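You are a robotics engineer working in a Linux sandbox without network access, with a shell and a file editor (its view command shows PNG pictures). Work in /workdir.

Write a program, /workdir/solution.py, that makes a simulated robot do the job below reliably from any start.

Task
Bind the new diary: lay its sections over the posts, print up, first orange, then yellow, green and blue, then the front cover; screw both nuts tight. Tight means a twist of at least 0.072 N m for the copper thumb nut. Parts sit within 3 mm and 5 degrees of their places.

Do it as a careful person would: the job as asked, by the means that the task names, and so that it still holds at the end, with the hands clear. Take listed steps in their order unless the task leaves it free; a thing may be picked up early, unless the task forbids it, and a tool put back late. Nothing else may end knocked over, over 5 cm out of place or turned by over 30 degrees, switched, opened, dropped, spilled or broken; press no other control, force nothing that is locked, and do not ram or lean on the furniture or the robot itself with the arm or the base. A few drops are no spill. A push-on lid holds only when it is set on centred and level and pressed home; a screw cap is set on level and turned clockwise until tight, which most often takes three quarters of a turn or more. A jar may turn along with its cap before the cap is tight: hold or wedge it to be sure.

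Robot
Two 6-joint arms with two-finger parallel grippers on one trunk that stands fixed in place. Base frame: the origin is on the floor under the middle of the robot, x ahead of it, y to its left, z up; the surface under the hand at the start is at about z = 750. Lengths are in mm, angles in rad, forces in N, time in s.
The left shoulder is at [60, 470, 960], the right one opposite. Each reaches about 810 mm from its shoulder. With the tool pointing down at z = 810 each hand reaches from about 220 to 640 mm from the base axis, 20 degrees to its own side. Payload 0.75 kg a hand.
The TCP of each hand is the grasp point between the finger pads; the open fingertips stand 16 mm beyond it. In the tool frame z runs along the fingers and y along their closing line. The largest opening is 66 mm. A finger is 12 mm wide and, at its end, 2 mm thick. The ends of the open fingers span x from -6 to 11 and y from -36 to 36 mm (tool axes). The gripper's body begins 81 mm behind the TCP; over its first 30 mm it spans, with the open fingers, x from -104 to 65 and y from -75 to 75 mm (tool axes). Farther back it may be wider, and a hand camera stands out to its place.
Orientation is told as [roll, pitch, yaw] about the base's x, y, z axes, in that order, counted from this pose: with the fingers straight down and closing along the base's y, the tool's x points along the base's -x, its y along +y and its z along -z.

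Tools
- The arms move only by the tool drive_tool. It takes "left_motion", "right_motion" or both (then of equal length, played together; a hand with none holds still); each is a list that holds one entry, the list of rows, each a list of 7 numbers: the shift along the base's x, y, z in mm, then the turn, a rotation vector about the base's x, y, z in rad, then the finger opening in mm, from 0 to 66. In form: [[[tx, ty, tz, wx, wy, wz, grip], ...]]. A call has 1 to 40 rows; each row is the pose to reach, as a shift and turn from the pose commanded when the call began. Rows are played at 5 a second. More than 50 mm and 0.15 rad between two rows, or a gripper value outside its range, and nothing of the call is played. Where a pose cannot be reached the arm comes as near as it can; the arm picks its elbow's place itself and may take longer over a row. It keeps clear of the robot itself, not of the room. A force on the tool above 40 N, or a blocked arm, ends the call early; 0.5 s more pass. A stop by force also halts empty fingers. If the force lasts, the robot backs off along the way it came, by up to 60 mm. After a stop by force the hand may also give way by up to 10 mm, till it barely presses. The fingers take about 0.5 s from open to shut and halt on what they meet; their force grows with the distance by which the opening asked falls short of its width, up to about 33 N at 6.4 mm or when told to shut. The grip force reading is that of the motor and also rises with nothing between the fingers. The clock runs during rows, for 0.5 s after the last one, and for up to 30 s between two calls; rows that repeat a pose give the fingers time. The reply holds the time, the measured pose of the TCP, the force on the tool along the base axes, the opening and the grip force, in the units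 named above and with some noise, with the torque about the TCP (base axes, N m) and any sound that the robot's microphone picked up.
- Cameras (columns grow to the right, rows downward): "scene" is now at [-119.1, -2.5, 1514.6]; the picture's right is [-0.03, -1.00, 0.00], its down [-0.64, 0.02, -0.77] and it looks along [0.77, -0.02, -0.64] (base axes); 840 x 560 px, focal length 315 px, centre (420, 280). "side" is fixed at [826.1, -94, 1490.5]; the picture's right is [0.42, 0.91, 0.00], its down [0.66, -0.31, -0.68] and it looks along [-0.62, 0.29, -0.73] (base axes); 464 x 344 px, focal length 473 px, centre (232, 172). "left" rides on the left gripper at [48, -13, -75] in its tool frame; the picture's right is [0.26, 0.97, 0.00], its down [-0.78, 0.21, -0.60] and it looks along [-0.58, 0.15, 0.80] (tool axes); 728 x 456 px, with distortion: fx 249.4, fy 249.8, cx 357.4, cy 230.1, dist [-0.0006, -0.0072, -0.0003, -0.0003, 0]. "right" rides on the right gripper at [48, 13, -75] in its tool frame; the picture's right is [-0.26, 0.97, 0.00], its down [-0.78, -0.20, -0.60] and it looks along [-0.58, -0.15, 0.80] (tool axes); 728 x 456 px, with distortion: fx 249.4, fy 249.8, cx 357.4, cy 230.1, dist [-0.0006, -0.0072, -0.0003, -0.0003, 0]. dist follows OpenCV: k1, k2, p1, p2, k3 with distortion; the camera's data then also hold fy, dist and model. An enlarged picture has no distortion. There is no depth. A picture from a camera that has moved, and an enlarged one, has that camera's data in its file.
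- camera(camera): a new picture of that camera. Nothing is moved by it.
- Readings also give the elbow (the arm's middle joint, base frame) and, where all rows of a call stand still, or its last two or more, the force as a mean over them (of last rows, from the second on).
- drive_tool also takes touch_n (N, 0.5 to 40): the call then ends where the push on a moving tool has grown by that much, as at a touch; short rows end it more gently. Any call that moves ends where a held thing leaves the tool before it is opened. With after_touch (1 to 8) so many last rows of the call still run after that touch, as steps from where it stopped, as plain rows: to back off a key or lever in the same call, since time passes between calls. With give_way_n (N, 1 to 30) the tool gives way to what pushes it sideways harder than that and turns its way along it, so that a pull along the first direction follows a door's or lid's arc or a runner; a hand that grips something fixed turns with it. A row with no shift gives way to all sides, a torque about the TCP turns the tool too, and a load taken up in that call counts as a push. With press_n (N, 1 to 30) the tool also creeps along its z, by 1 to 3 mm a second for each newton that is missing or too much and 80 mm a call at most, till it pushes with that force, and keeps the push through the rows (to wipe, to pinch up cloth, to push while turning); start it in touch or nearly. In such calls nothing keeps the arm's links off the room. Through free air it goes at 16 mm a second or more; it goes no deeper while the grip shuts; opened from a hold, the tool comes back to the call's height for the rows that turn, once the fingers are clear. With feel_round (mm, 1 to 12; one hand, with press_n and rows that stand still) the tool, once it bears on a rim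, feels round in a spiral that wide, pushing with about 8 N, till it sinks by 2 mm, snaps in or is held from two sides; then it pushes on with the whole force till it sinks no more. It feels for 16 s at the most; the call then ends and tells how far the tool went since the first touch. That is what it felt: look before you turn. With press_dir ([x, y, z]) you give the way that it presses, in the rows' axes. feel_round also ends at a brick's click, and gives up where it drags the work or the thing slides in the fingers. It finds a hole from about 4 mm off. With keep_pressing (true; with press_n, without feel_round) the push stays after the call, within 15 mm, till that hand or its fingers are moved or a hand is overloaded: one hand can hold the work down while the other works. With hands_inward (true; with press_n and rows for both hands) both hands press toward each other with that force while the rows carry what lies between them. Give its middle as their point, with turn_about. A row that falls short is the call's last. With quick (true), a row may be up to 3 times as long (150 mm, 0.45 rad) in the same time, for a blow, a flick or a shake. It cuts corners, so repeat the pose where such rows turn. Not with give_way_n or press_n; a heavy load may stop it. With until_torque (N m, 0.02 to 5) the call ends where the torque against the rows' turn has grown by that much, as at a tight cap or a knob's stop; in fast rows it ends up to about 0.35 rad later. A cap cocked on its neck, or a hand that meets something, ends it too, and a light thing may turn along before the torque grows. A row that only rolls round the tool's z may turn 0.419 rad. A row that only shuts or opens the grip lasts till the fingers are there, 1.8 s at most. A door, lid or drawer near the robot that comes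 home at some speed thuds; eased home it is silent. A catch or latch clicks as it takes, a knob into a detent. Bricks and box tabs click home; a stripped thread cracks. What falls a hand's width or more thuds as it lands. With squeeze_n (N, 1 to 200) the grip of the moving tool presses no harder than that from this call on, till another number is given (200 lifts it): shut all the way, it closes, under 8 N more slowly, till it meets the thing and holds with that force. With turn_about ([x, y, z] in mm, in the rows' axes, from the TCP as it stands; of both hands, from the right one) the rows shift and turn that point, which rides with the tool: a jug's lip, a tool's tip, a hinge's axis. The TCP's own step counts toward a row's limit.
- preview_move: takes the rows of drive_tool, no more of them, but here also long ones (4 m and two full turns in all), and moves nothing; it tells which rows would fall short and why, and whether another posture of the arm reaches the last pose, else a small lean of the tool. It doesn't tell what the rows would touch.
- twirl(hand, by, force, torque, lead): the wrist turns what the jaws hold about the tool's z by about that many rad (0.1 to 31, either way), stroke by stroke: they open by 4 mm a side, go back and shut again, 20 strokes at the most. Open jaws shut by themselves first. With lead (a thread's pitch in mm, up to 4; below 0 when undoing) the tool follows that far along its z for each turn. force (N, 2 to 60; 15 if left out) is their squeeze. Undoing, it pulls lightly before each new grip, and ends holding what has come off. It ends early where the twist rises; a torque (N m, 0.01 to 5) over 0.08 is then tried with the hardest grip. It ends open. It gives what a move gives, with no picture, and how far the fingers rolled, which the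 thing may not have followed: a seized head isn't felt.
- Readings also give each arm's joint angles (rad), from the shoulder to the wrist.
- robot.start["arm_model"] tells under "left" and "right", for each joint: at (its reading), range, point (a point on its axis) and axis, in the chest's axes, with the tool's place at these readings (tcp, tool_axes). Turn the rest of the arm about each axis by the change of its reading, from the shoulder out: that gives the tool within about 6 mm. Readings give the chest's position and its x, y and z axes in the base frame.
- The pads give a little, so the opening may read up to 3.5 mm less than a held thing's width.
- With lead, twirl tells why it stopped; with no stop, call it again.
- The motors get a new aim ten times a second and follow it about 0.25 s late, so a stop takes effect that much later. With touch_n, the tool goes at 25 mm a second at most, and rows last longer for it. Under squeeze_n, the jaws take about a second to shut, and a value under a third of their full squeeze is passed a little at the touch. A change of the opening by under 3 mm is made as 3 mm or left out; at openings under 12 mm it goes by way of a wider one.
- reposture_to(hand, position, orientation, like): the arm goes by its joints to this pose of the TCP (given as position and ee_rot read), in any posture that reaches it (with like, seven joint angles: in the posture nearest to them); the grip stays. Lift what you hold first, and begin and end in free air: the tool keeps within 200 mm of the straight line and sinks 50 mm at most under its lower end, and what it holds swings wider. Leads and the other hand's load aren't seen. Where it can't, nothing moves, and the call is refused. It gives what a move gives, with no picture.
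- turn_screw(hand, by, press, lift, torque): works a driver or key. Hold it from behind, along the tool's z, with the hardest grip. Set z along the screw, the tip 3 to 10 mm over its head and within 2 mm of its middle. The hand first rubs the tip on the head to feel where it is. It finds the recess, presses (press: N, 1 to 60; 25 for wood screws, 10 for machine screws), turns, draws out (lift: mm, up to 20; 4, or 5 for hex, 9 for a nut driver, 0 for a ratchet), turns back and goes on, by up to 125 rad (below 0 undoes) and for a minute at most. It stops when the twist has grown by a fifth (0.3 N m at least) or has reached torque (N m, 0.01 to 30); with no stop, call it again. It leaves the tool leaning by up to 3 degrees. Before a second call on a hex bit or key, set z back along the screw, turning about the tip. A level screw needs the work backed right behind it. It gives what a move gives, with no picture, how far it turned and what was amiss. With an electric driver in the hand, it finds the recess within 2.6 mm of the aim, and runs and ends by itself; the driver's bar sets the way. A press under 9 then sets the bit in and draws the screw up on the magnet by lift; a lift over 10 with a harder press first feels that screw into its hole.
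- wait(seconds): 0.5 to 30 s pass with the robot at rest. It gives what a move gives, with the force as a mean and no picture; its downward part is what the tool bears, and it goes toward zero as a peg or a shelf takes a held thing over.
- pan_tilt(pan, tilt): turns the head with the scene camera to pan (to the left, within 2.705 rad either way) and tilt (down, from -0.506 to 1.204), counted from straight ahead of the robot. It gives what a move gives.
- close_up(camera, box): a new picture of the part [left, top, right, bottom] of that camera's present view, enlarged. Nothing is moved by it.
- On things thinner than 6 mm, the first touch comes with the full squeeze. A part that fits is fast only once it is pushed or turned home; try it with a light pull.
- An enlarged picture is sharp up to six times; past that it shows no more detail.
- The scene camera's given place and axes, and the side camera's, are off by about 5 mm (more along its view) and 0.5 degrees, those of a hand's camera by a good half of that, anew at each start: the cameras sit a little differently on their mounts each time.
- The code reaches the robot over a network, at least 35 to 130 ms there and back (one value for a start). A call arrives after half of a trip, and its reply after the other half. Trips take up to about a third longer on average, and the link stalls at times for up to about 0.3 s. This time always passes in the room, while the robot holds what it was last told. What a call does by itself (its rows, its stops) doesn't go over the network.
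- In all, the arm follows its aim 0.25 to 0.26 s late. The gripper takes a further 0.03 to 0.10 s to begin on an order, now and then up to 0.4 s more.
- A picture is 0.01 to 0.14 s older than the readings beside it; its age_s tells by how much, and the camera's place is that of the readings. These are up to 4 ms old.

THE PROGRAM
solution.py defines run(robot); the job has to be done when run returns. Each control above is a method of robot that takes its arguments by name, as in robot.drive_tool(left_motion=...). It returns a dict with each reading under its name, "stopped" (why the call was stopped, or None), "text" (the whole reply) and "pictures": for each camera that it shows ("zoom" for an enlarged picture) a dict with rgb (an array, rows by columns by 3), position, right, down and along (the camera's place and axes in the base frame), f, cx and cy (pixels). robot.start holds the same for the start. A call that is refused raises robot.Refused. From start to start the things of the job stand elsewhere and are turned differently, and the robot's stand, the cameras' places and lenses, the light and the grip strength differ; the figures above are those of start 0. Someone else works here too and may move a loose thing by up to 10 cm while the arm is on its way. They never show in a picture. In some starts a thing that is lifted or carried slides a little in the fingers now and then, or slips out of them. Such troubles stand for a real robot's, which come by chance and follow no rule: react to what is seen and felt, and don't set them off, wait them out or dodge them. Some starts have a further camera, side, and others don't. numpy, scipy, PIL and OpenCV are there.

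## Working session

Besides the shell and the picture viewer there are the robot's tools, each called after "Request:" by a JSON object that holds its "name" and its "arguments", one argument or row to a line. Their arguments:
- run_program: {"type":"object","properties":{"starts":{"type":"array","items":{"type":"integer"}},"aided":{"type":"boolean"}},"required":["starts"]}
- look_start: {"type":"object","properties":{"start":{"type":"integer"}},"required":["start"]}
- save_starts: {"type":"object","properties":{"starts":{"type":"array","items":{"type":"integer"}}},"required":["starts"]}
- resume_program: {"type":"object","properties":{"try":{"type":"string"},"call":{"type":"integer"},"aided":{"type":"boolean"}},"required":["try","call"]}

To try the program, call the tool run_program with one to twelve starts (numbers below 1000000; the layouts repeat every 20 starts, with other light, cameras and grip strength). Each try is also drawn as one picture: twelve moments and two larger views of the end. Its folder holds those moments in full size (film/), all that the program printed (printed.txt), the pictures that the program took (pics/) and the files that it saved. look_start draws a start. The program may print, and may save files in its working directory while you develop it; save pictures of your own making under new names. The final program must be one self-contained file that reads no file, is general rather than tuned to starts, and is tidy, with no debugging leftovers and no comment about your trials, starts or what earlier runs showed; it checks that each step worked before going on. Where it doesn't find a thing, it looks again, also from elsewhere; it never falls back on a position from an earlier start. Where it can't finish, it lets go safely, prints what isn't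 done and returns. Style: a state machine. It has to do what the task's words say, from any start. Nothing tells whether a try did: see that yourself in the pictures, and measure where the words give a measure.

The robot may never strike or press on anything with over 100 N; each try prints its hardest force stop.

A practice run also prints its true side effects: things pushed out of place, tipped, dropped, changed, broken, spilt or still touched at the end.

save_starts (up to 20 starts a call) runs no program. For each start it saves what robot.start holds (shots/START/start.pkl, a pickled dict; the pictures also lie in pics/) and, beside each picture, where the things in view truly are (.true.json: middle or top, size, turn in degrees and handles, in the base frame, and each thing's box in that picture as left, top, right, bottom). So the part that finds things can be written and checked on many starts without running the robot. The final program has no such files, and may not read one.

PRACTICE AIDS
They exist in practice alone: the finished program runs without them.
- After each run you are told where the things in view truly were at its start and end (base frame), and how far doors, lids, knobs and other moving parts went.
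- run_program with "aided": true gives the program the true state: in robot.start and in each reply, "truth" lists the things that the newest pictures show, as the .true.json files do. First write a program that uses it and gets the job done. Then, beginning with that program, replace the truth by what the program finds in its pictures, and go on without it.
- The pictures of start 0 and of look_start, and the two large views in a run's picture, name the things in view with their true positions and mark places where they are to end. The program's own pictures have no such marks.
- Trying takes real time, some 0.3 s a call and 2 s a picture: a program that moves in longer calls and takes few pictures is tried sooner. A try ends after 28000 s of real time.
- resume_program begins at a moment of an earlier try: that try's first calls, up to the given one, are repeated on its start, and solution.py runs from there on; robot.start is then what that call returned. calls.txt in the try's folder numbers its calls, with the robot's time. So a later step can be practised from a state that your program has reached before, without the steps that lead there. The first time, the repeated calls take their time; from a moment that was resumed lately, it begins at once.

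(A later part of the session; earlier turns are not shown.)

```bash
cd /workdir && sed -n 1,520p solution.py
```

```text
"""Binds the diary: four sections and the front cover go over the posts, then both thumb nuts are screwed tight.

Things are located by fitting their shapes to pictures. The arms' joint readings are first calibrated against the
cradle. `Binder` is the state machine. Lengths are in mm, angles in rad unless said otherwise.
"""
from contextlib import suppress
from enum import Enum, auto
from functools import cache

import cv2
import numpy as np
from scipy.optimize import least_squares, linear_sum_assignment
from scipy.spatial import ConvexHull
from scipy.spatial.transform import Rotation

X, Y, Z = np.eye(3)
OCTAHEDRON = np.r_[np.eye(3), -np.eye(3)]
TOOL_DOWN = np.diag([-1.0, 1.0, -1.0])


# ---------------------------------------------------------------- geometry

def unit(v):
    v = np.asarray(v, float)
    return v / np.linalg.norm(v, axis=-1, keepdims=True)


def rot(vector):
    return cv2.Rodrigues(np.asarray(vector, float))[0]


def rotvec(matrix):
    return Rotation.from_matrix(matrix).as_rotvec()


class Pose:
    """A rigid frame: the columns of R are its axes, p is its origin."""

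    def __init__(self, R=None, p=None):
        self.R = np.eye(3) if R is None else np.array(R, float)
        self.p = np.zeros(3) if p is None else np.array(p, float)

    def __matmul__(self, other):
        return Pose(self.R @ other.R, self.R @ other.p + self.p)

    def __call__(self, points):
        return np.asarray(points, float) @ self.R.T + self.p

    def inv(self):
        return Pose(self.R.T, -self.R.T @ self.p)

    def shifted(self, shift):
        return Pose(self.R, self.p + shift)

    def advanced(self, distance):
        return self.shifted(distance * self.R[:, 2])

    def turned(self, vector, about=None):
        about = self.p if about is None else np.asarray(about, float)
        turn = rot(vector)
        return Pose(turn @ self.R, about + turn @ (self.p - about))

    def step_to(self, other):
        return np.r_[other.p - self.p, rotvec(other.R @ self.R.T)]

    def stepped(self, step):
        return Pose(rot(step[3:6]) @ self.R, self.p + step[:3])


def flat_pose(position, yaw):
    return Pose(rot(Z * np.radians(yaw)), position)


def frame(y, z, p):
    z = unit(z)
    x = unit(np.cross(y, z))
    return Pose(np.c_[x, np.cross(z, x), z], p)


# ---------------------------------------------------------------- arms

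LONGEST_STRETCH = 598.0    # from shoulder to wrist, with the elbow still a little bent
FREE_AIR = 890.0           # nothing on the desk stands higher


class Kinematics:
    """Forward and inverse kinematics from the arm model that the robot reports."""

    def __init__(self, model, chest):
        self.at = np.array(model["at"])
        self.low, self.high = np.array(model["range"]).T
        self.points = chest(model["point"])
        self.axes = np.array(model["axis"]) @ chest.R.T
        self.joints = [i for i in range(7) if self.high[i] > self.low[i]]
        axes = model["tool_axes"]
        self.tool = chest @ frame(axes[1], axes[2], model["tcp"])
        self.shoulder = self.points[1]
        self.hand_length = np.linalg.norm(self.tool.p - self.points[5])

    def chain(self, q):
        link, points, axes = Pose(), self.points.copy(), np.zeros((7, 3))
        for i in self.joints:
            points[i], axes[i] = link(self.points[i]), link.R @ unit(self.axes[i])
            link = link.turned(axes[i] * (q[i] - self.at[i]), points[i])
        return link @ self.tool, points, axes

    def forward(self, q):
        return self.chain(q)[0]

    def jacobian(self, q):
        pose, points, axes = self.chain(q)
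        return pose, np.c_[np.cross(axes, pose.p - points), axes].T

    def inverse(self, goal, seed, margin=0.05):
        """Joint angles near the seed that reach the goal, or None."""
        q = np.array(seed, float)
        weight = np.array([1, 1, 1, 200, 200, 200.0])
        for _ in range(80):
            pose, jacobian = self.jacobian(q)
            error = pose.step_to(goal) * weight
            if np.linalg.norm(error) < 0.02:
                return q
            jacobian = jacobian * weight[:, None]
            step = jacobian.T @ np.linalg.solve(jacobian @ jacobian.T + 25 * np.eye(6), error)
            q += step * min(1.0, 0.3 / np.abs(step).max())
            q[self.joints] = np.clip(q, self.low + margin, self.high - margin)[self.joints]
        return None

    def load(self, q):
        """Rough torque of the arm's own weight about each joint, in N m."""
        tool, points, axes = self.chain(q)
        torque = np.zeros(7)
        for last, mass, centre in ((1, 0.8, (points[1] + points[3]) / 2), (3, 0.7, (points[3] + points[5]) / 2),
                                   (6, 0.8, tool([-10, 0, -120]))):
            arm = (centre - points)[:last + 1] / 1000
            torque[:last + 1] += 9.81 * mass * (arm[:, 0] * axes[:last + 1, 1] - arm[:, 1] * axes[:last + 1, 0])
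        return torque


class Trouble(Exception):
    """A step did not work out."""


class Arm:
    """One arm, driven to true poses: calibration, sag and joint friction are allowed for."""

    SAG = np.array([0, 3.1, 0, 2.8, 13, 7, 0]) * 1e-3          # rad per N m
    STICTION = np.array([4.2, 2.8, 0, 6.2, 1, 1, 3.5]) * 1e-3  # rad that a command leads a moving joint
    LOAD_STICTION = np.array([0, 1.5, 0, 0.1, 4, 3, 0]) * 1e-3  # and rad more for each N m
    MOST_EXTRA = np.array([12, 20, 0, 25, 40, 40, 40]) * 1e-3  # rad of further lead; this bounds a push to some newtons
    BIG = [0, 1, 3]

    def __init__(self, rig, side):
        self.rig, self.side = rig, side
        start = rig.robot.start
        chest = Pose(np.array(start["chest axes"]).T, start["chest position"])
        self.kin = Kinematics(start["arm_model"][side], chest)
        self.base, self.offsets, self.flex = Pose(), np.zeros(7), np.zeros(7)
        self.given_mount = self.mount = None
        self.grip, self.width, self.thing = 66.0, 0.0, None
        self.cargo, self.berth = np.zeros((0, 3)), None    # corners of what is held, joints that set it down
        self.aim, self.wish, self.in_step = self.read_pose, self.joints, False
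        self.push, self.extra = np.zeros(7), np.zeros(7)

    def read(self, name):
        return np.array(self.rig.reading[f"{self.side}_{name}"], float)

    @property
    def gap(self):
        return float(self.read("finger_gap"))

    @property
    def read_pose(self):
        turn = Rotation.from_euler("xyz", self.read("ee_rot")).as_matrix()
        return Pose(turn @ TOOL_DOWN, self.read("position"))

    def joints_at(self, read_pose):
        coarse = self.read("joint angles")
        fine = self.kin.inverse(read_pose, coarse, -0.1)
        return coarse if fine is None else fine

    @property
    def joints(self):
        return self.joints_at(self.read_pose)

    def true_pose(self, q, load=None):
        load = self.kin.load(q) if load is None else load
        return self.base @ self.kin.forward(q + self.offsets + self.flex * load)

    @property
    def pose(self):
        return self.true_pose(self.joints)

    @property
    def goal(self):
        return self.true_pose(self.wish)

    def solve(self, goal, seed=None, margin=0.06):
        """Joint readings at which the tool truly stands at the goal, or None."""
        seed = self.wish if seed is None else seed
        q = self.kin.inverse(self.base.inv() @ goal, seed + self.offsets, margin)
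        return None if q is None else q - self.offsets - self.flex * self.kin.load(q)

    def require(self, goal, seed=None):
        q = self.solve(goal, seed, -0.15)
        if q is None or np.abs(np.clip(q, self.kin.low, self.kin.high) - q).max() > 0.01:
            raise Trouble(f"the {self.side} arm does not reach")
        return q

    def overreach(self, pose, spare=0.0):
        """The level shift by which a tool pose lies beyond the arm's length; zero if it is within."""
        span = pose.advanced(-self.kin.hand_length).p - self.base(self.kin.shoulder)
        level = span * [1, 1, 0]
        longest = np.sqrt(max((LONGEST_STRETCH - spare) ** 2 - span[2] ** 2, 0))
        return unit(level) * max(np.linalg.norm(level) - longest, 0)

    def upright(self, goal):
        """Joints for a goal with the wrist bent downwards and the arm not fully stretched, or None."""
        if self.overreach(goal, -4).any():
            return None
        for roll in (0, -2, 2):
            q = self.solve(goal, np.array([0.8, 0.2, 0, 1.6, 0, 1.3, roll]))
            if q is not None and q[5] > 0.15:
                return q
        return None

    def setting_out(self, *poses):
        """Upright joints at the first pose from which the arm can go on through the others, or None."""
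        start = q = self.upright(poses[0])
        for pose in poses[1:]:
            q = None if q is None or self.overreach(pose, -4).any() else self.solve(pose, q)
        return None if q is None else start

    def raised(self, pose, height):
        """The pose lifted, and drawn towards the shoulder as far as the arm's length demands."""
        pose = pose.shifted(Z * height)
        return pose.shifted(-self.overreach(pose, -2))

    def command(self, q):
        """The pose to ask for so that the joints arrive at q."""
        self.push = np.clip(self.push + (q - self.wish) / 0.002, -1, 1)
        self.wish, load = q, self.kin.load(q)
        lead = (self.STICTION + self.LOAD_STICTION * np.abs(load)) * self.push - self.SAG * load + self.extra
        return self.kin.forward(np.clip(q + lead, self.kin.low, self.kin.high))

    def follow(self, path, **options):
        """Drive through the joint positions, one to a row; returns False if a rising twist ended the move."""
        for first in range(0, len(path), 40):
            poses = [self.command(q) for q in path[first:first + 40]]
            shares = (1.0,) if len(path) > 1 else (0.3, 0.6, 0.85, 1.0)    # a sudden step would shake the arm
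            rows = [[*map(float, share * self.aim.step_to(pose)), float(self.grip)]
                    for pose in poses for share in shares]
            try:
                reply = self.rig.call("drive_tool", **{f"{self.side}_motion": [rows]}, **options)
            except Trouble:
                self.lose_step()
                raise
            self.aim = poses[-1]
            if reply["stopped"]:
                self.lose_step()
                if "torque grew" in reply["stopped"]:
                    return False
                raise Trouble(f"the {self.side} arm was stopped: {reply['stopped']}")
            if "out of reach" in reply["text"]:
                self.lose_step()
        return True

    def lose_step(self):
        """After a move that ended by itself the commanded pose can only be estimated."""
        self.wish, self.push, self.extra, self.in_step = self.joints, np.zeros(7), np.zeros(7), False
        self.aim = self.command(self.wish)

    def regain_step(self):
        """In free air, an absolute command makes the commanded pose known again."""
        if not self.in_step:
            self.aim = self.command(self.wish)
            self.rig.call("reposture_to", hand=self.side, position=self.aim.p.tolist(), like=self.wish.tolist(),
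                          orientation=Rotation.from_matrix(self.aim.R @ TOOL_DOWN).as_euler("xyz").tolist())
            self.in_step = True

    def move(self, *goals, speed=15.0):
        """Straight lines through the goals; the speed is in mm a row."""
        path = [self.wish]
        for start, goal in zip([self.goal, *goals], goals):
            step = start.step_to(goal)
            count = int(max(np.linalg.norm(step[:3]), 200 * np.linalg.norm(step[3:])) / speed) + 1
            for i in range(count):
                path.append(self.require(start.stepped(step * (i + 1) / count), path[-1]))
        self.follow(path[1:])

    def lowest(self, q):
        return self.true_pose(q)(np.vstack([HAND_HULL, self.cargo]))[:, 2].min()

    def rise(self):
        """Straight up into free air, slowly at first."""
        start, lack = self.goal, FREE_AIR + 5 - self.lowest(self.wish)
        if lack > 10:
            self.extra[self.BIG] = 0
            self.move(self.raised(start, min(lack, 40)), speed=5)
        if lack > 50:
            self.move(self.raised(start, 20 + lack / 2), self.raised(start, lack))

    def swing(self, end):
        """A free move in joint space, raised at the shoulder so that hand and cargo stay in free air."""
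        if end is None:
            raise Trouble(f"the {self.side} arm does not reach")
        self.regain_step()
        self.extra[:] = 0
        path = self.wish + np.linspace(0, 1, 41)[:, None] * (end - self.wish)
        lowest = np.array([self.lowest(q) for q in path])
        lack = np.maximum(np.linspace(*np.minimum(lowest[[0, -1]], FREE_AIR), 41) - lowest, 0)
        bump = np.sin(np.linspace(0, np.pi, 41))
        radius = np.array([np.linalg.norm((self.kin.forward(q).p - self.kin.shoulder)[:2]) for q in path])
        path[:, 1] -= bump * np.max(lack[1:-1] / bump[1:-1] / np.maximum(radius[1:-1], 200))
        poses = [self.kin.forward(q) for q in path]
        steps = np.array([a.step_to(b) for a, b in zip(poses, poses[1:])])
        effort = np.max([np.linalg.norm(steps[:, :3], axis=1) / 24, np.linalg.norm(steps[:, 3:], axis=1) / 0.08,
                         np.abs(np.diff(path, axis=0)).max(1) / 0.1], axis=0)
        effort = np.r_[0, np.cumsum(effort + 1e-6)]
        count = int(effort[-1]) + 3
        times = effort[-1] * (1 - np.cos(np.pi * np.arange(1, count + 1) / count)) / 2
        self.follow(np.stack([np.interp(times, effort, joint) for joint in path.T], axis=1))

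    def take_stock(self):
        """Count on from where the joints are, leaving the command as it is."""
        q = self.joints
        self.extra, self.wish = np.clip(self.extra + self.wish - q, -self.MOST_EXTRA, self.MOST_EXTRA), q

    def nudge(self, shift, point):
        """Shift a tool point a little with the three big joints alone, which answer most evenly."""
        self.take_stock()
        tool, centres, axes = self.kin.chain(self.wish)
        change = np.zeros(7)
        change[self.BIG] = np.linalg.solve(np.cross(axes, tool(point) - centres)[self.BIG].T, shift)
        self.follow([self.wish + change])
        self.take_stock()

    def settle(self, target, point=(0, 0, 0), tolerance=0.7, weights=(1, 1, 1)):
        """Nudge until the tool point is at the target."""
        for allowed in [tolerance] * 7 + [1.5 * tolerance] * 4 + [tolerance + 1.5] * 5:
            error = target - self.pose(point)
            if np.linalg.norm(error * weights) < allowed:
                return
            self.nudge(error * min(0.8, 3.2 / np.linalg.norm(error)), point)
        raise Trouble(f"the {self.side} hand is held back")

    def sink(self, target, point=(0, 0, 0), tolerance=0.7):
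        """Lower a tool point plumb towards the target until it is there or bears on something; returns its height."""
        unanswered = 0.0
        for attempt in range(30):
            before = self.pose(point)
            error = target - before
            if error[2] > -0.5 or unanswered > 5.5 or np.linalg.norm(self.read("wrist_force")) > 29:
                break
            step = 1.6 * ramp(np.linalg.norm(error[:2]) / (tolerance + 0.02 * attempt), 1.7, 1)
            self.nudge([*np.clip(0.8 * error[:2], -2, 2), -step], point)
            sunk = max(before[2] - self.pose(point)[2], -0.5)
            unanswered = max(unanswered + step - 2 * sunk, 0)
        return self.pose(point)[2]

    def relax(self, weight=0.0):
        """Stop pushing, but for so many newtons downwards; friction keeps the joints where they are."""
        self.take_stock()
        levers = -self.kin.jacobian(self.wish)[1][2] / 1000
        self.extra[self.BIG], self.push[self.BIG] = (weight * levers * self.SAG)[self.BIG], 0
        self.follow([self.wish])

    def roll(self, angle, speed, **options):
        """Turn the last joint alone to the angle, at so many rad a row; returns False if a twist stopped it."""
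        angles = np.linspace(self.wish[6], angle, int(abs(angle - self.wish[6]) / speed) + 2)[1:]
        return self.follow([np.r_[self.wish[:6], value] for value in angles], **options)

    def twist_after(self, turn):
        """The twist that the wrist gives at the end of a short, slow clockwise turn, in N m."""
        self.roll(self.wish[6] + turn, 0.06)
        twists = [self.read("torque")[2]]
        for _ in range(3):
            self.rig.call("wait", seconds=0.5)
            twists.append(self.read("torque")[2])
        return float(np.mean(twists))

    def set_grip(self, opening):
        self.grip = opening
        self.follow([self.wish] * 3)

    @property
    def laden(self):
        return self.grip == 0 and self.gap > 0.8

    @property
    def holds(self):
        """Whether the thing last grasped sits in the fingers as it should."""
        return self.laden and self.width - 3.5 < self.gap < 1.1 * self.width + 0.7

    def confirm(self):
        if not self.holds:
            raise Trouble(f"the {self.side} hand does not hold {self.thing}")

    def grasp(self, width, thing):
        self.width, self.thing = width, thing
        self.set_grip(0)
        if not self.holds:
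            self.set_grip(0)
        self.confirm()

    def release(self, opening):
        self.cargo, self.berth = np.zeros((0, 3)), None
        self.set_grip(opening)

    def bodies(self):
        """The hand and the forearm, as things that hide others."""
        joints = self.kin.chain(self.joints)[1]
        forearm = Solid((joints[[3, 5], None] + 35 * OCTAHEDRON).reshape(-1, 3), "black", False)
        return [(hand_solids(self.gap), self.pose), ([forearm], Pose())]


# ---------------------------------------------------------------- pictures

GAMMA = 2.2


def ramp(values, low, high):
    return np.clip((values - low) / (high - low), 0, 1)


def sample(image, pixels):
    grid = np.asarray(pixels, np.float32)
    flat = cv2.remap(image, grid.reshape(-1, grid.shape[-2], 2), None, cv2.INTER_LINEAR,
                     borderMode=cv2.BORDER_REPLICATE)
    return flat.reshape(grid.shape[:-1] + image.shape[2:])


def colour_cast(rgb):
    """The tint of a camera, taken from the bright, nearly grey parts of a picture."""
    pixels = rgb[::3, ::3].reshape(-1, 3).astype(float)
    pixels = pixels[(pixels.max(1) < 248) & (pixels.min(1) > 0.7 * pixels.max(1))]
    if len(pixels) < 100:
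        return np.ones(3)
    bright = np.median(pixels[pixels.min(1) >= 0.7 * np.percentile(pixels.min(1), 97)], axis=0)
    return bright / bright.mean()


class View:
    """A picture with its pinhole camera; `pose` has x right, y down and z along the view."""

    def __init__(self, picture, cast, scale=1.0):
        self.f, self.centre = scale * picture["f"], scale * np.array([picture["cx"], picture["cy"]]) - 0.5
        self.pose = frame(picture["down"], picture["along"], picture["position"])
        self.rgb = cv2.resize(np.ascontiguousarray(picture["rgb"], np.uint8), None, fx=scale, fy=scale,
                              interpolation=cv2.INTER_AREA)
        self.size = np.array(self.rgb.shape[1::-1])
        self.light = cv2.GaussianBlur((self.rgb / np.float32(255)) ** GAMMA, (0, 0), 0.7)
        smooth = cv2.GaussianBlur(self.rgb / cast.astype(np.float32), (0, 0), 0.8)
        self.hue, self.chroma, value = cv2.split(cv2.cvtColor(smooth, cv2.COLOR_RGB2HSV))
        self.value = value / max(np.percentile(value[::4, ::4], 95), 120)
        self.masks = {}

    def project(self, points):
        local = self.pose.inv()(points)
        return self.centre + self.f * local[..., :2] / np.maximum(local[..., 2:], 1e-3)

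    def shows(self, pixels, border=4):
        return np.all((pixels > border) & (pixels < self.size - 1 - border), axis=-1)

    def rays(self, pixels):
        flat = (np.asarray(pixels, float) - self.centre) / self.f
        return unit(np.concatenate([flat, np.ones_like(flat[..., :1])], -1) @ self.pose.R.T)

    def on_level(self, pixels, height):
        rays = self.rays(pixels)
        return self.pose.p + rays * (height - self.pose.p[2]) / rays[..., 2:]

    def mask(self, colour, blur=0.0):
        """How much each pixel looks like the named colour, from 0 to 1."""
        if (colour, blur) not in self.masks:
            if blur:
                mask = cv2.GaussianBlur(self.mask(colour), (0, 0), blur)
            else:
                (hue, sure, out), chroma, value = PALETTE[colour.split()[0]]
                mask = ramp(np.abs((self.hue - hue + 180) % 360 - 180), out, sure)
                for channel, (a, b, c, d) in ((self.chroma, chroma), (self.value, value)):
                    mask = mask * ramp(channel, a, b) * ramp(channel, d, c)
            self.masks[colour, blur] = mask.astype(np.float32)
        return self.masks[colour, blur]


# Hue (middle, sure within, out beyond), then saturation and brightness (from, full, full, to).
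PALETTE = {
    "white": ((0, 181, 182), (-1, 0, 0.2, 0.33), (0.35, 0.55, 8, 9)),
    "orange": ((24, 9, 15), (0.5, 0.66, 1, 2), (0.12, 0.22, 8, 9)),
    "yellow": ((53, 10, 17), (0.35, 0.55, 1, 2), (0.12, 0.22, 8, 9)),
    "green": ((115, 32, 45), (0.18, 0.3, 1, 2), (0.12, 0.22, 8, 9)),
    "blue": ((211, 10, 18), (0.3, 0.45, 1, 2), (0.2, 0.32, 8, 9)),
    "navy": ((235, 25, 70), (0.03, 0.16, 1, 2), (-1, 0, 0.38, 0.55)),
    "brown": ((20, 16, 30), (0.14, 0.26, 0.6, 0.75), (-1, 0, 0.6, 0.85)),
    "wood": ((30, 10, 18), (0.3, 0.45, 0.75, 0.9), (-1, 0, 0.8, 1.0)),
    "copper": ((20, 12, 20), (0.25, 0.42, 1, 2), (0.1, 0.2, 8, 9)),
    "black": ((0, 181, 182), (-1, 0, 0.45, 0.7), (-1, 0, 0.28, 0.42)),
}
# Reflections and shadows turn these grey, so any edge counts for them.
GLOSSY = ("brown", "brown top", "navy", "navy top")


# ---------------------------------------------------------------- fitting shapes to pictures

class Solid:
    """A convex piece of one colour; only traced pieces give edges to fit, all of them hide others."""

    def __init__(self, corners, colour, traced=True):
        self.corners, self.colour, self.traced = np.array(corners, float), colour, traced
        hull = ConvexHull(self.corners)
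        self.faces = hull.equations
        self.planes = np.unique(self.faces.round(6), axis=0)
        self.edges = np.array([(a, b, *np.delete(hull.simplices[a], k))
                               for a in range(len(self.faces)) for k, b in enumerate(hull.neighbors[a]) if a < b])

    def distance(self, eye, rays):
        """How far each ray travels before it meets the piece."""
        slope = rays @ self.planes[:, :3].T
        slope[np.abs(slope) < 1e-9] = 1e-9
```

Request:
{"name": "run_program", "arguments": {
  "starts": [1000,1001,1002,1003,1004,1005,1006,1007,1008,1009]
}}

```text
start 1000: the program ran to its end; ended at 1786 s after 885 calls; force stops 0; side effects: none; picture: runs/061_start1000/film.png
truly, at the start (base frame, mm): orange diary section middle [389.0, 193.0, 810.0], turned -93.0 degrees; yellow diary section middle [394.0, 307.0, 810.0], turned -93.0 degrees; green diary section middle [387.0, 155.0, 810.0], turned -93.0 degrees; blue diary section middle [392.0, 269.0, 810.0], turned -93.0 degrees; front cover middle [390.0, 231.0, 812.0], turned 87.0 degrees; copper thumb nut middle [494.0, 171.0, 755.0], turned -21.0 degrees; copper thumb nut middle [372.0, 65.0, 755.0], turned -143.0 degrees; back cover middle [405.0, -47.0, 816.0], turned -90.0 degrees; binding cradle middle [405.0, -46.0, 776.0], turned -90.0 degrees; letter sorter middle [390.0, 231.0, 770.0], turned -93.0 degrees; red travel brush middle [377.0, 498.0, 811.0], turned -90.0 degrees; blue travel brush middle [433.0, 498.0, 811.0], turned -90.0 degrees; ink pad lid middle [584.0, 250.0, 765.0], turned to -0.0 degrees (shut 0.0, open 175.0); ink pad middle [585.0, 250.0, 756.0], turned -90.0 degrees; brush holder middle [405.0, 498.0, 753.0],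 turned -90.0 degrees; rubber stamp middle [610.0, 140.0, 781.0], turned -59.0 degrees
truly, at the end (base frame, mm): orange diary section middle [399.0, -57.0, 805.0], turned -92.0 degrees; yellow diary section middle [399.0, -58.0, 810.0], turned -92.0 degrees; green diary section middle [398.0, -58.0, 815.0], turned -92.0 degrees; blue diary section middle [398.0, -57.0, 820.0], turned -92.0 degrees; front cover middle [398.0, -60.0, 824.0], turned -91.0 degrees; copper thumb nut middle [359.0, -16.0, 831.0], turned -72.0 degrees; copper thumb nut middle [439.0, -18.0, 831.0], turned 28.0 degrees; red travel brush middle [377.0, 498.0, 811.0], turned -90.0 degrees; blue travel brush middle [433.0, 498.0, 811.0], turned -90.0 degrees; brush holder middle [405.0, 498.0, 753.0], turned -90.0 degrees; mixing dish middle [385.0, 603.0, 748.0], turned -90.0 degrees; letter sorter middle [390.0, 233.0, 770.0], turned -93.0 degrees; water pot lid middle [520.0, 488.0, 745.0], turned -90.0 degrees; steel water pot middle [520.0, 563.0, 757.0], turned -90.0 degrees; pencil middle [555.0, -320.0, 754.0], turned -87.0 degrees; water pot lid middle [595.0, 488.0, 745.0], turned -90.0 degrees
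truly, parts that move: ink pad lid turns from 0 (shut) to 175 (open) degrees: -0 at the start, -0 to -0 on the way, -0 at the end; paint tin lid turns from 0 (shut) to 115 (open) degrees: -0 at the start, -0 to -0 on the way, -0 at the end
PICK_NUT: the nut is not where it was expected
The diary is bound; the nuts bear 0.14 and 0.14 N m.

start 1001: the program ran to its end; ended at 770 s after 337 calls; force stops 0; side effects: none; picture: runs/061_start1001/film.png
truly, at the start (base frame, mm): orange diary section middle [455.0, -28.0, 810.0], turned -90.0 degrees; yellow diary section middle [455.0, 86.0, 810.0], turned -90.0 degrees; green diary section middle [455.0, -66.0, 810.0], turned -90.0 degrees; blue diary section middle [455.0, 48.0, 810.0], turned -90.0 degrees; front cover middle [455.0, 10.0, 812.0], turned 90.0 degrees; copper thumb nut middle [524.0, -146.0, 755.0], turned -35.0 degrees; copper thumb nut middle [470.0, -110.0, 755.0], turned 60.0 degrees; back cover middle [455.0, -247.0, 816.0], turned -90.0 degrees; letter sorter middle [455.0, 10.0, 770.0], turned -90.0 degrees; red travel brush middle [427.0, 298.0, 811.0], turned -90.0 degrees; binding cradle middle [455.0, -246.0, 776.0], turned -90.0 degrees; blue travel brush middle [483.0, 298.0, 811.0], turned -90.0 degrees; brush holder middle [455.0, 298.0, 753.0], turned -90.0 degrees; ink pad lid middle [634.0, 50.0, 765.0], turned to -0.0 degrees (shut 0.0, open 175.0); ink pad middle [635.0, 50.0, 756.0], turned -90.0 degrees; january card middle [624.0, -305.0, 750.0], turned -98.0 degrees
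truly, at the end (base frame, mm): orange diary section middle [455.0, -246.0, 805.0], turned -90.0 degrees; yellow diary section middle [454.0, -246.0, 810.0], turned -90.0 degrees; green diary section middle [454.0, -245.0, 822.0], turned -90.0 degrees; blue diary section middle [455.0, 48.0, 810.0], turned 89.0 degrees; front cover middle [455.0, 10.0, 812.0], turned 89.0 degrees; copper thumb nut middle [524.0, -146.0, 755.0], turned -35.0 degrees; copper thumb nut middle [470.0, -110.0, 755.0], turned 60.0 degrees; red travel brush middle [427.0, 298.0, 811.0], turned -90.0 degrees; mixing dish middle [435.0, 403.0, 748.0], turned -90.0 degrees; blue travel brush middle [483.0, 298.0, 811.0], turned -90.0 degrees; back cover middle [455.0, -247.0, 816.0], turned -90.0 degrees; brush holder middle [455.0, 298.0, 753.0], turned -90.0 degrees; binding cradle middle [455.0, -246.0, 776.0], turned -90.0 degrees; steel water pot middle [570.0, 363.0, 757.0], turned -90.0 degrees; pencil middle [605.0, -520.0, 754.0], turned -87.0 degrees; water pot lid middle [570.0, 288.0, 745.0], turned -90.0 degrees
truly, parts that move: ink pad lid turns from 0 (shut) to 175 (open) degrees: -0 at the start, -0 to -0 on the way, -0 at the end
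CHECK_PART: the green section does not lie in its place
CHECK_PART: the green section does not lie in its place
FETCH: the green section is not where it was expected
FETCH: the green section is not where it was expected
FETCH: the green section is not where it was expected
FETCH: the green section is not where it was expected
FETCH: the green section is not where it was expected
FETCH: the green section is not where it was expected
FETCH: the green section is not where it was expected
FETCH: the green section is not where it was expected
FETCH: the green section is not where it was expected
FETCH: the green section is not where it was expected
FETCH: the green section is not where it was expected
Not done: the green section is not on the posts; the blue section is not on the posts; the front cover is not on the posts; the near nut is not on its post; the far nut is not on its post.

start 1002: the program ran to its end; ended at 1822 s after 918 calls; force stops 0; side effects: none; picture: runs/061_start1002/film.png
truly, at the start (base frame, mm): orange diary section middle [391.0, 43.0, 810.0], turned -88.0 degrees; yellow diary section middle [388.0, 157.0, 810.0], turned -88.0 degrees; green diary section middle [392.0, 5.0, 810.0], turned -88.0 degrees; blue diary section middle [389.0, 119.0, 810.0], turned -88.0 degrees; front cover middle [390.0, 81.0, 812.0], turned 92.0 degrees; copper thumb nut middle [371.0, -92.0, 755.0], turned 29.0 degrees; copper thumb nut middle [328.0, -67.0, 755.0], turned -160.0 degrees; back cover middle [405.0, -197.0, 816.0], turned -90.0 degrees; binding cradle middle [405.0, -196.0, 776.0], turned -90.0 degrees; letter sorter middle [390.0, 81.0, 770.0], turned -88.0 degrees; red travel brush middle [377.0, 348.0,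 811.0], turned -90.0 degrees; blue travel brush middle [433.0, 348.0, 811.0], turned -90.0 degrees; brush holder middle [405.0, 348.0, 753.0], turned -90.0 degrees; january card middle [574.0, -255.0, 750.0], turned -98.0 degrees; swatch card middle [582.0, -125.0, 750.0], turned -79.0 degrees; ink pad lid middle [584.0, 100.0, 765.0], turned to -0.0 degrees (shut 0.0, open 175.0)
truly, at the end (base frame, mm): orange diary section middle [404.0, -200.0, 805.0], turned -90.0 degrees; yellow diary section middle [403.0, -200.0, 810.0], turned -90.0 degrees; green diary section middle [404.0, -200.0, 815.0], turned -90.0 degrees; blue diary section middle [403.0, -200.0, 820.0], turned -90.0 degrees; front cover middle [404.0, -203.0, 824.0], turned -90.0 degrees; copper thumb nut middle [363.0, -160.0, 831.0], turned -88.0 degrees; copper thumb nut middle [443.0, -160.0, 831.0], turned 29.0 degrees; red travel brush middle [377.0, 348.0, 811.0], turned -90.0 degrees; blue travel brush middle [433.0, 348.0, 811.0], turned -90.0 degrees; mixing dish middle [385.0, 453.0, 748.0], turned -90.0 degrees; brush holder middle [405.0, 348.0, 753.0], turned -90.0 degrees; back cover middle [403.0, -202.0, 816.0], turned -90.0 degrees; steel water pot middle [520.0, 413.0, 757.0], turned -90.0 degrees; binding cradle middle [403.0, -201.0, 776.0], turned -90.0 degrees; water pot lid middle [520.0, 338.0, 745.0], turned -90.0 degrees; pencil middle [555.0, -470.0, 754.0], turned -87.0 degrees
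truly, parts that move: ink pad lid turns from 0 (shut) to 175 (open) degrees: -0 at the start, -0 to -0 on the way, -0 at the end; paint tin lid turns from 0 (shut) to 115 (open) degrees: -0 at the start, -0 to -0 on the way, -0 at the end
SET_NUT: the nut has slid in the fingers
SET_NUT: the nut has slid in the fingers
SET_NUT: the nut has slid in the fingers
The diary is bound; the nuts bear 0.15 and 0.12 N m.

start 1003: the program ran to its end; ended at 1678 s after 867 calls; force stops 0; side effects: none; picture: runs/061_start1003/film.png
truly, at the start (base frame, mm): orange diary section middle [376.0, 189.0, 810.0], turned -85.0 degrees; yellow diary section middle [366.0, 303.0, 810.0], turned -85.0 degrees; green diary section middle [380.0, 151.0, 810.0], turned -85.0 degrees; blue diary section middle [369.0, 265.0, 810.0], turned -85.0 degrees; front cover middle [373.0, 227.0, 812.0], turned 95.0 degrees; copper thumb nut middle [549.0, 117.0, 755.0], turned -122.0 degrees; copper thumb nut middle [491.0, 55.0, 755.0], turned 142.0 degrees; back cover middle [405.0, -47.0, 816.0], turned -90.0 degrees; binding cradle middle [405.0, -46.0, 776.0], turned -90.0 degrees; red travel brush middle [377.0, 498.0, 811.0], turned -90.0 degrees; blue travel brush middle [433.0, 498.0, 811.0], turned -90.0 degrees; january card middle [574.0, -105.0, 750.0], turned -98.0 degrees; swatch card middle [582.0, 25.0, 750.0], turned -79.0 degrees; letter sorter middle [373.0, 227.0, 770.0], turned -85.0 degrees; brush holder middle [405.0, 498.0, 753.0], turned -90.0 degrees; rubber stamp middle [610.0, 140.0, 781.0], turned -59.0 degrees
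truly, at the end (base frame, mm): orange diary section middle [401.0, -53.0, 805.0], turned -91.0 degrees; yellow diary section middle [400.0, -53.0, 810.0], turned -90.0 degrees; green diary section middle [401.0, -53.0, 815.0], turned -91.0 degrees; blue diary section middle [401.0, -52.0, 820.0], turned -90.0 degrees; front cover middle [399.0, -55.0, 824.0], turned -91.0 degrees; copper thumb nut middle [360.0, -12.0, 831.0], turned -22.0 degrees; copper thumb nut middle [440.0, -12.0, 831.0], turned -58.0 degrees; red travel brush middle [377.0, 498.0, 811.0], turned -90.0 degrees; blue travel brush middle [433.0, 498.0, 811.0], turned -90.0 degrees; brush holder middle [405.0, 498.0, 753.0], turned -90.0 degrees; mixing dish middle [385.0, 603.0, 748.0], turned -90.0 degrees; letter sorter middle [372.0, 227.0, 770.0], turned -85.0 degrees; water pot lid middle [520.0, 488.0, 745.0], turned -90.0 degrees; steel water pot middle [520.0, 563.0, 757.0], turned -90.0 degrees; pencil middle [555.0, -320.0, 754.0], turned -87.0 degrees; water pot lid middle [595.0, 488.0, 745.0], turned -90.0 degrees
truly, parts that move: ink pad lid turns from 0 (shut) to 175 (open) degrees: -0 at the start, -0 to -0 on the way, -0 at the end; paint tin lid turns from 0 (shut) to 115 (open) degrees: -0 at the start, -0 to -0 on the way, -0 at the end
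The diary is bound; the nuts bear 0.20 and 0.16 N m.

start 1004: the program ran to its end; ended at 1673 s after 841 calls; force stops 0; side effects: none; picture: runs/061_start1004/film.png
truly, at the start (base frame, mm): orange diary section middle [386.0, 109.0, 810.0], turned -87.0 degrees; yellow diary section middle [379.0, 223.0, 810.0], turned -87.0 degrees; green diary section middle [388.0, 71.0, 810.0], turned -87.0 degrees; blue diary section middle [381.0, 185.0, 810.0], turned -87.0 degrees; front cover middle [383.0, 147.0, 812.0], turned 93.0 degrees; copper thumb nut middle [423.0, 17.0, 755.0], turned 22.0 degrees; copper thumb nut middle [474.0, 23.0, 755.0], turned -98.0 degrees; back cover middle [405.0, -97.0, 816.0], turned -90.0 degrees; binding cradle middle [405.0, -96.0, 776.0], turned -90.0 degrees; letter sorter middle [383.0, 147.0, 770.0], turned -87.0 degrees; swatch card middle [582.0, -25.0, 750.0], turned -79.0 degrees; january card middle [574.0, -155.0, 750.0], turned -98.0 degrees; rubber stamp middle [610.0, 90.0, 781.0], turned -59.0 degrees; red travel brush middle [377.0, 448.0, 811.0], turned -90.0 degrees; blue travel brush middle [433.0, 448.0, 811.0], turned -90.0 degrees; ink pad lid middle [584.0, 200.0, 765.0], turned to -0.0 degrees (shut 0.0, open 175.0)
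truly, at the end (base frame, mm): orange diary section middle [404.0, -97.0, 805.0], turned -90.0 degrees; yellow diary section middle [403.0, -97.0, 810.0], turned -90.0 degrees; green diary section middle [403.0, -97.0, 815.0], turned -90.0 degrees; blue diary section middle [403.0, -97.0, 820.0], turned -90.0 degrees; front cover middle [403.0, -100.0, 824.0], turned -90.0 degrees; copper thumb nut middle [443.0, -57.0, 831.0], turned -84.0 degrees; copper thumb nut middle [363.0, -57.0, 831.0], turned 168.0 degrees; red travel brush middle [377.0, 448.0, 811.0], turned -90.0 degrees; blue travel brush middle [433.0, 448.0, 811.0], turned -90.0 degrees; brush holder middle [405.0, 448.0, 753.0], turned -90.0 degrees; mixing dish middle [385.0, 553.0, 748.0], turned -90.0 degrees; water pot lid middle [520.0, 438.0, 745.0], turned -90.0 degrees; steel water pot middle [520.0, 513.0, 757.0], turned -90.0 degrees; pencil middle [555.0, -370.0, 754.0], turned -87.0 degrees; letter sorter middle [383.0, 148.0, 770.0], turned -87.0 degrees; back cover middle [403.0, -100.0, 816.0], turned -90.0 degrees
truly, parts that move: ink pad lid turns from 0 (shut) to 175 (open) degrees: -0 at the start, -0 to -0 on the way, -0 at the end; paint tin lid turns from 0 (shut) to 115 (open) degrees: -0 at the start, -0 to -0 on the way, -0 at the end
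PICK_NUT: the nut is not where it was expected
The diary is bound; the nuts bear 0.14 and 0.12 N m.

start 1005: the program ran to its end; ended at 1660 s after 801 calls; force stops 0; side effects: none; picture: runs/061_start1005/film.png
truly, at the start (base frame, mm): orange diary section middle [455.0, 172.0, 810.0], turned -90.0 degrees; yellow diary section middle [455.0, 286.0, 810.0], turned -90.0 degrees; green diary section middle [455.0, 134.0, 810.0], turned -90.0 degrees; blue diary section middle [455.0, 248.0, 810.0], turned -90.0 degrees; front cover middle [455.0, 210.0, 812.0], turned 90.0 degrees; copper thumb nut middle [348.0, 286.0, 755.0], turned 15.0 degrees; copper thumb nut middle [570.0, 218.0, 755.0], turned 26.0 degrees; back cover middle [455.0, -47.0, 816.0], turned -90.0 degrees; binding cradle middle [455.0, -46.0, 776.0], turned -90.0 degrees; letter sorter middle [455.0, 210.0, 770.0], turned -90.0 degrees; january card middle [624.0, -105.0, 750.0], turned -98.0 degrees; red travel brush middle [427.0, 498.0, 811.0], turned -90.0 degrees; swatch card middle [632.0, 25.0, 750.0], turned -79.0 degrees; blue travel brush middle [483.0, 498.0, 811.0], turned -90.0 degrees; brush holder middle [455.0, 498.0, 753.0], turned -90.0 degrees; rubber stamp middle [660.0, 140.0, 781.0], turned -59.0 degrees
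truly, at the end (base frame, mm): orange diary section middle [451.0, -50.0, 805.0], turned -91.0 degrees; yellow diary section middle [451.0, -50.0, 810.0], turned -91.0 degrees; green diary section middle [451.0, -51.0, 815.0], turned -91.0 degrees; blue diary section middle [450.0, -51.0, 820.0], turned -90.0 degrees; front cover middle [452.0, -53.0, 824.0], turned -90.0 degrees; copper thumb nut middle [491.0, -10.0, 831.0], turned -178.0 degrees; copper thumb nut middle [411.0, -10.0, 831.0], turned -174.0 degrees; red travel brush middle [427.0, 498.0, 811.0], turned -90.0 degrees; blue travel brush middle [483.0, 498.0, 811.0], turned -90.0 degrees; brush holder middle [455.0, 498.0, 753.0], turned -90.0 degrees; mixing dish middle [435.0, 603.0, 748.0], turned -90.0 degrees; letter sorter middle [455.0, 210.0, 770.0], turned -90.0 degrees; water pot lid middle [570.0, 488.0, 745.0], turned -90.0 degrees; steel water pot middle [570.0, 563.0, 757.0], turned -90.0 degrees
truly, parts that move: ink pad lid turns from 0 (shut) to 175 (open) degrees: -0 at the start, -0 to -0 on the way, -0 at the end; paint tin lid turns from 0 (shut) to 115 (open) degrees: -0 at the start, -0 to -0 on the way, -0 at the end
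The diary is bound; the nuts bear 0.19 and 0.13 N m.

start 1006: the program ran to its end; ended at 1803 s after 915 calls; force stops 0; side effects: none; picture: runs/061_start1006/film.png
truly, at the start (base frame, mm): orange diary section middle [420.0, 137.0, 810.0], turned -97.0 degrees; yellow diary section middle [434.0, 250.0, 810.0], turned -97.0 degrees; green diary section middle [416.0, 99.0, 810.0], turned -97.0 degrees; blue diary section middle [429.0, 212.0, 810.0], turned -97.0 degrees; front cover middle [425.0, 175.0, 812.0], turned 83.0 degrees; copper thumb nut middle [429.0, 3.0, 755.0], turned -152.0 degrees; copper thumb nut middle [382.0, 34.0, 755.0], turned 89.0 degrees; back cover middle [455.0, -97.0, 816.0], turned -90.0 degrees; binding cradle middle [455.0, -96.0, 776.0], turned -90.0 degrees; letter sorter middle [425.0, 175.0, 770.0], turned -97.0 degrees; red travel brush middle [427.0, 448.0, 811.0], turned -90.0 degrees; swatch card middle [632.0, -25.0, 750.0], turned -79.0 degrees; blue travel brush middle [483.0, 448.0, 811.0], turned -90.0 degrees; january card middle [624.0, -155.0, 750.0], turned -98.0 degrees; brush holder middle [455.0, 448.0, 753.0], turned -90.0 degrees; ink pad lid middle [634.0, 200.0, 765.0], turned to -0.0 degrees (shut 0.0, open 175.0)
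truly, at the end (base frame, mm): orange diary section middle [445.0, -106.0, 805.0], turned -90.0 degrees; yellow diary section middle [445.0, -106.0, 810.0], turned -90.0 degrees; green diary section middle [445.0, -106.0, 815.0], turned -90.0 degrees; blue diary section middle [445.0, -106.0, 820.0], turned -90.0 degrees; front cover middle [445.0, -108.0, 824.0], turned -90.0 degrees; copper thumb nut middle [485.0, -67.0, 831.0], turned -35.0 degrees; copper thumb nut middle [405.0, -66.0, 831.0], turned -147.0 degrees; red travel brush middle [427.0, 448.0, 811.0], turned -90.0 degrees; blue travel brush middle [483.0, 448.0, 811.0], turned -90.0 degrees; brush holder middle [455.0, 448.0, 753.0], turned -90.0 degrees; mixing dish middle [435.0, 553.0, 748.0], turned -90.0 degrees; letter sorter middle [425.0, 175.0, 770.0], turned -97.0 degrees; water pot lid middle [570.0, 438.0, 745.0], turned -90.0 degrees; steel water pot middle [570.0, 513.0, 757.0], turned -90.0 degrees; back cover middle [444.0, -109.0, 816.0], turned -91.0 degrees; pencil middle [605.0, -370.0, 754.0], turned -87.0 degrees
truly, parts that move: ink pad lid turns from 0 (shut) to 175 (open) degrees: -0 at the start, -0 to -0 on the way, -0 at the end; paint tin lid turns from 0 (shut) to 115 (open) degrees: -0 at the start, -0 to -0 on the way, -0 at the end
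PICK_NUT: the nut is not where it was expected
The diary is bound; the nuts bear 0.18 and 0.15 N m.

start 1007: the program ran to its end; ended at 1384 s after 670 calls; force stops 0; side effects: none; picture: runs/061_start1007/film.png
truly, at the start (base frame, mm): orange diary section middle [347.0, 78.0, 810.0], turned -96.0 degrees; yellow diary section middle [360.0, 191.0, 810.0], turned -96.0 degrees; green diary section middle [343.0, 40.0, 810.0], turned -96.0 degrees; blue diary section middle [356.0, 154.0, 810.0], turned -96.0 degrees; front cover middle [351.0, 116.0, 812.0], turned 84.0 degrees; copper thumb nut middle [339.0, -22.0, 755.0], turned -77.0 degrees; copper thumb nut middle [271.0, -9.0, 755.0], turned -98.0 degrees; letter sorter middle [351.0, 116.0, 770.0], turned -96.0 degrees; red travel brush middle [327.0, 398.0, 811.0], turned -90.0 degrees; blue travel brush middle [383.0, 398.0, 811.0], turned -90.0 degrees; back cover middle [355.0, -147.0, 816.0], turned -90.0 degrees; binding cradle middle [355.0, -146.0, 776.0], turned -90.0 degrees; ink pad lid middle [534.0, 150.0, 765.0], turned to -0.0 degrees (shut 0.0, open 175.0); brush holder middle [355.0, 398.0, 753.0], turned -90.0 degrees; ink pad middle [535.0, 150.0, 756.0], turned -90.0 degrees; water pot lid middle [470.0, 388.0, 745.0], turned -90.0 degrees
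truly, at the end (base frame, mm): orange diary section middle [354.0, -149.0, 805.0], turned -89.0 degrees; yellow diary section middle [354.0, -149.0, 810.0], turned -89.0 degrees; green diary section middle [354.0, -149.0, 815.0], turned -89.0 degrees; blue diary section middle [354.0, -149.0, 820.0], turned -89.0 degrees; front cover middle [353.0, -151.0, 824.0], turned -89.0 degrees; copper thumb nut middle [313.0, -109.0, 831.0], turned -112.0 degrees; copper thumb nut middle [393.0, -108.0, 831.0], turned -32.0 degrees; red travel brush middle [327.0, 398.0, 811.0], turned -90.0 degrees; blue travel brush middle [383.0, 398.0, 811.0], turned -90.0 degrees; brush holder middle [355.0, 398.0, 753.0], turned -90.0 degrees; mixing dish middle [335.0, 503.0, 748.0], turned -90.0 degrees; steel water pot middle [470.0, 463.0, 757.0], turned -90.0 degrees; water pot lid middle [470.0, 388.0, 745.0], turned -90.0 degrees; pencil middle [505.0, -420.0, 754.0], turned -87.0 degrees; back cover middle [354.0, -151.0, 816.0], turned -89.0 degrees; steel water pot middle [545.0, 463.0, 757.0], turned -90.0 degrees
truly, parts that move: ink pad lid turns from 0 (shut) to 175 (open) degrees: -0 at the start, -0 to -0 on the way, -0 at the end; paint tin lid turns from 0 (shut) to 115 (open) degrees: -0 at the start, -0 to -0 on the way, -0 at the end
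The diary is bound; the nuts bear 0.21 and 0.14 N m.

start 1008: the program ran to its end; ended at 1705 s after 877 calls; force stops 0; side effects: none; picture: runs/061_start1008/film.png
truly, at the start (base frame, mm): orange diary section middle [378.0, 185.0, 810.0], turned -96.0 degrees; yellow diary section middle [389.0, 298.0, 810.0], turned -96.0 degrees; green diary section middle [374.0, 147.0, 810.0], turned -96.0 degrees; blue diary section middle [385.0, 261.0, 810.0], turned -96.0 degrees; front cover middle [382.0, 223.0, 812.0], turned 84.0 degrees; copper thumb nut middle [408.0, 93.0, 755.0], turned -39.0 degrees; copper thumb nut middle [468.0, 67.0, 755.0], turned 26.0 degrees; back cover middle [355.0, -47.0, 816.0], turned -90.0 degrees; binding cradle middle [355.0, -46.0, 776.0], turned -90.0 degrees; blue travel brush middle [383.0, 498.0, 811.0], turned -90.0 degrees; red travel brush middle [327.0, 498.0, 811.0], turned -90.0 degrees; january card middle [524.0, -105.0, 750.0], turned -98.0 degrees; swatch card middle [532.0, 25.0, 750.0], turned -79.0 degrees; water pot lid middle [470.0, 488.0, 745.0], turned -90.0 degrees; letter sorter middle [382.0, 223.0, 770.0], turned -96.0 degrees; brush holder middle [355.0, 498.0, 753.0], turned -90.0 degrees
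truly, at the end (base frame, mm): orange diary section middle [351.0, -58.0, 805.0], turned -90.0 degrees; yellow diary section middle [351.0, -58.0, 810.0], turned -90.0 degrees; green diary section middle [351.0, -58.0, 815.0], turned -90.0 degrees; blue diary section middle [351.0, -58.0, 820.0], turned -90.0 degrees; front cover middle [351.0, -60.0, 824.0], turned -89.0 degrees; copper thumb nut middle [391.0, -18.0, 831.0], turned 34.0 degrees; copper thumb nut middle [311.0, -18.0, 831.0], turned -61.0 degrees; red travel brush middle [327.0, 498.0, 811.0], turned -90.0 degrees; blue travel brush middle [383.0, 498.0, 811.0], turned -90.0 degrees; brush holder middle [355.0, 498.0, 753.0], turned -90.0 degrees; mixing dish middle [335.0, 603.0, 748.0], turned -90.0 degrees; water pot lid middle [470.0, 488.0, 745.0], turned -90.0 degrees; letter sorter middle [381.0, 223.0, 770.0], turned -96.0 degrees; steel water pot middle [470.0, 563.0, 757.0], turned -90.0 degrees; pencil middle [505.0, -320.0, 754.0], turned -87.0 degrees; water pot lid middle [545.0, 488.0, 745.0], turned -90.0 degrees
truly, parts that move: ink pad lid turns from 0 (shut) to 175 (open) degrees: -0 at the start, -0 to -0 on the way, -0 at the end; paint tin lid turns from 0 (shut) to 115 (open) degrees: -0 at the start, -0 to -0 on the way, -0 at the end
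The diary is bound; the nuts bear 0.15 and 0.15 N m.

start 1009: the program ran to its end; ended at 1481 s after 742 calls; force stops 0; side effects: none; picture: runs/061_start1009/film.png
truly, at the start (base frame, mm): orange diary section middle [406.0, 71.0, 810.0], turned -93.0 degrees; yellow diary section middle [411.0, 185.0, 810.0], turned -93.0 degrees; green diary section middle [404.0, 33.0, 810.0], turned -93.0 degrees; blue diary section middle [409.0, 147.0, 810.0], turned -93.0 degrees; front cover middle [407.0, 109.0, 812.0], turned 87.0 degrees; copper thumb nut middle [287.0, -124.0, 755.0], turned -159.0 degrees; copper thumb nut middle [538.0, 35.0, 755.0], turned 110.0 degrees; back cover middle [405.0, -147.0, 816.0], turned -90.0 degrees; binding cradle middle [405.0, -146.0, 776.0], turned -90.0 degrees; red travel brush middle [377.0, 398.0, 811.0], turned -90.0 degrees; letter sorter middle [407.0, 109.0, 770.0], turned -93.0 degrees; blue travel brush middle [433.0, 398.0, 811.0], turned -90.0 degrees; brush holder middle [405.0, 398.0, 753.0], turned -90.0 degrees; ink pad lid middle [584.0, 150.0, 765.0], turned to -0.0 degrees (shut 0.0, open 175.0); ink pad middle [585.0, 150.0, 756.0], turned -90.0 degrees; swatch card middle [582.0, -75.0, 750.0], turned -79.0 degrees
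truly, at the end (base frame, mm): orange diary section middle [404.0, -151.0, 805.0], turned -90.0 degrees; yellow diary section middle [404.0, -151.0, 810.0], turned -90.0 degrees; green diary section middle [403.0, -151.0, 815.0], turned -90.0 degrees; blue diary section middle [403.0, -151.0, 820.0], turned -90.0 degrees; front cover middle [403.0, -153.0, 824.0], turned -89.0 degrees; copper thumb nut middle [443.0, -110.0, 831.0], turned -9.0 degrees; copper thumb nut middle [363.0, -111.0, 831.0], turned -30.0 degrees; red travel brush middle [377.0, 398.0, 811.0], turned -90.0 degrees; blue travel brush middle [433.0, 398.0, 811.0], turned -90.0 degrees; brush holder middle [405.0, 398.0, 753.0], turned -90.0 degrees; mixing dish middle [385.0, 503.0, 748.0], turned -90.0 degrees; steel water pot middle [520.0, 463.0, 757.0], turned -90.0 degrees; water pot lid middle [520.0, 388.0, 745.0], turned -90.0 degrees; back cover middle [403.0, -153.0, 816.0], turned -89.0 degrees; pencil middle [555.0, -420.0, 754.0], turned -87.0 degrees; binding cradle middle [404.0, -151.0, 776.0], turned -89.0 degrees
truly, parts that move: ink pad lid turns from 0 (shut) to 175 (open) degrees: -0 at the start, -0 to -0 on the way, -0 at the end; paint tin lid turns from 0 (shut) to 115 (open) degrees: -0 at the start, -0 to -0 on the way, -0 at the end
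The diary is bound; the nuts bear 0.20 and 0.12 N m.
```

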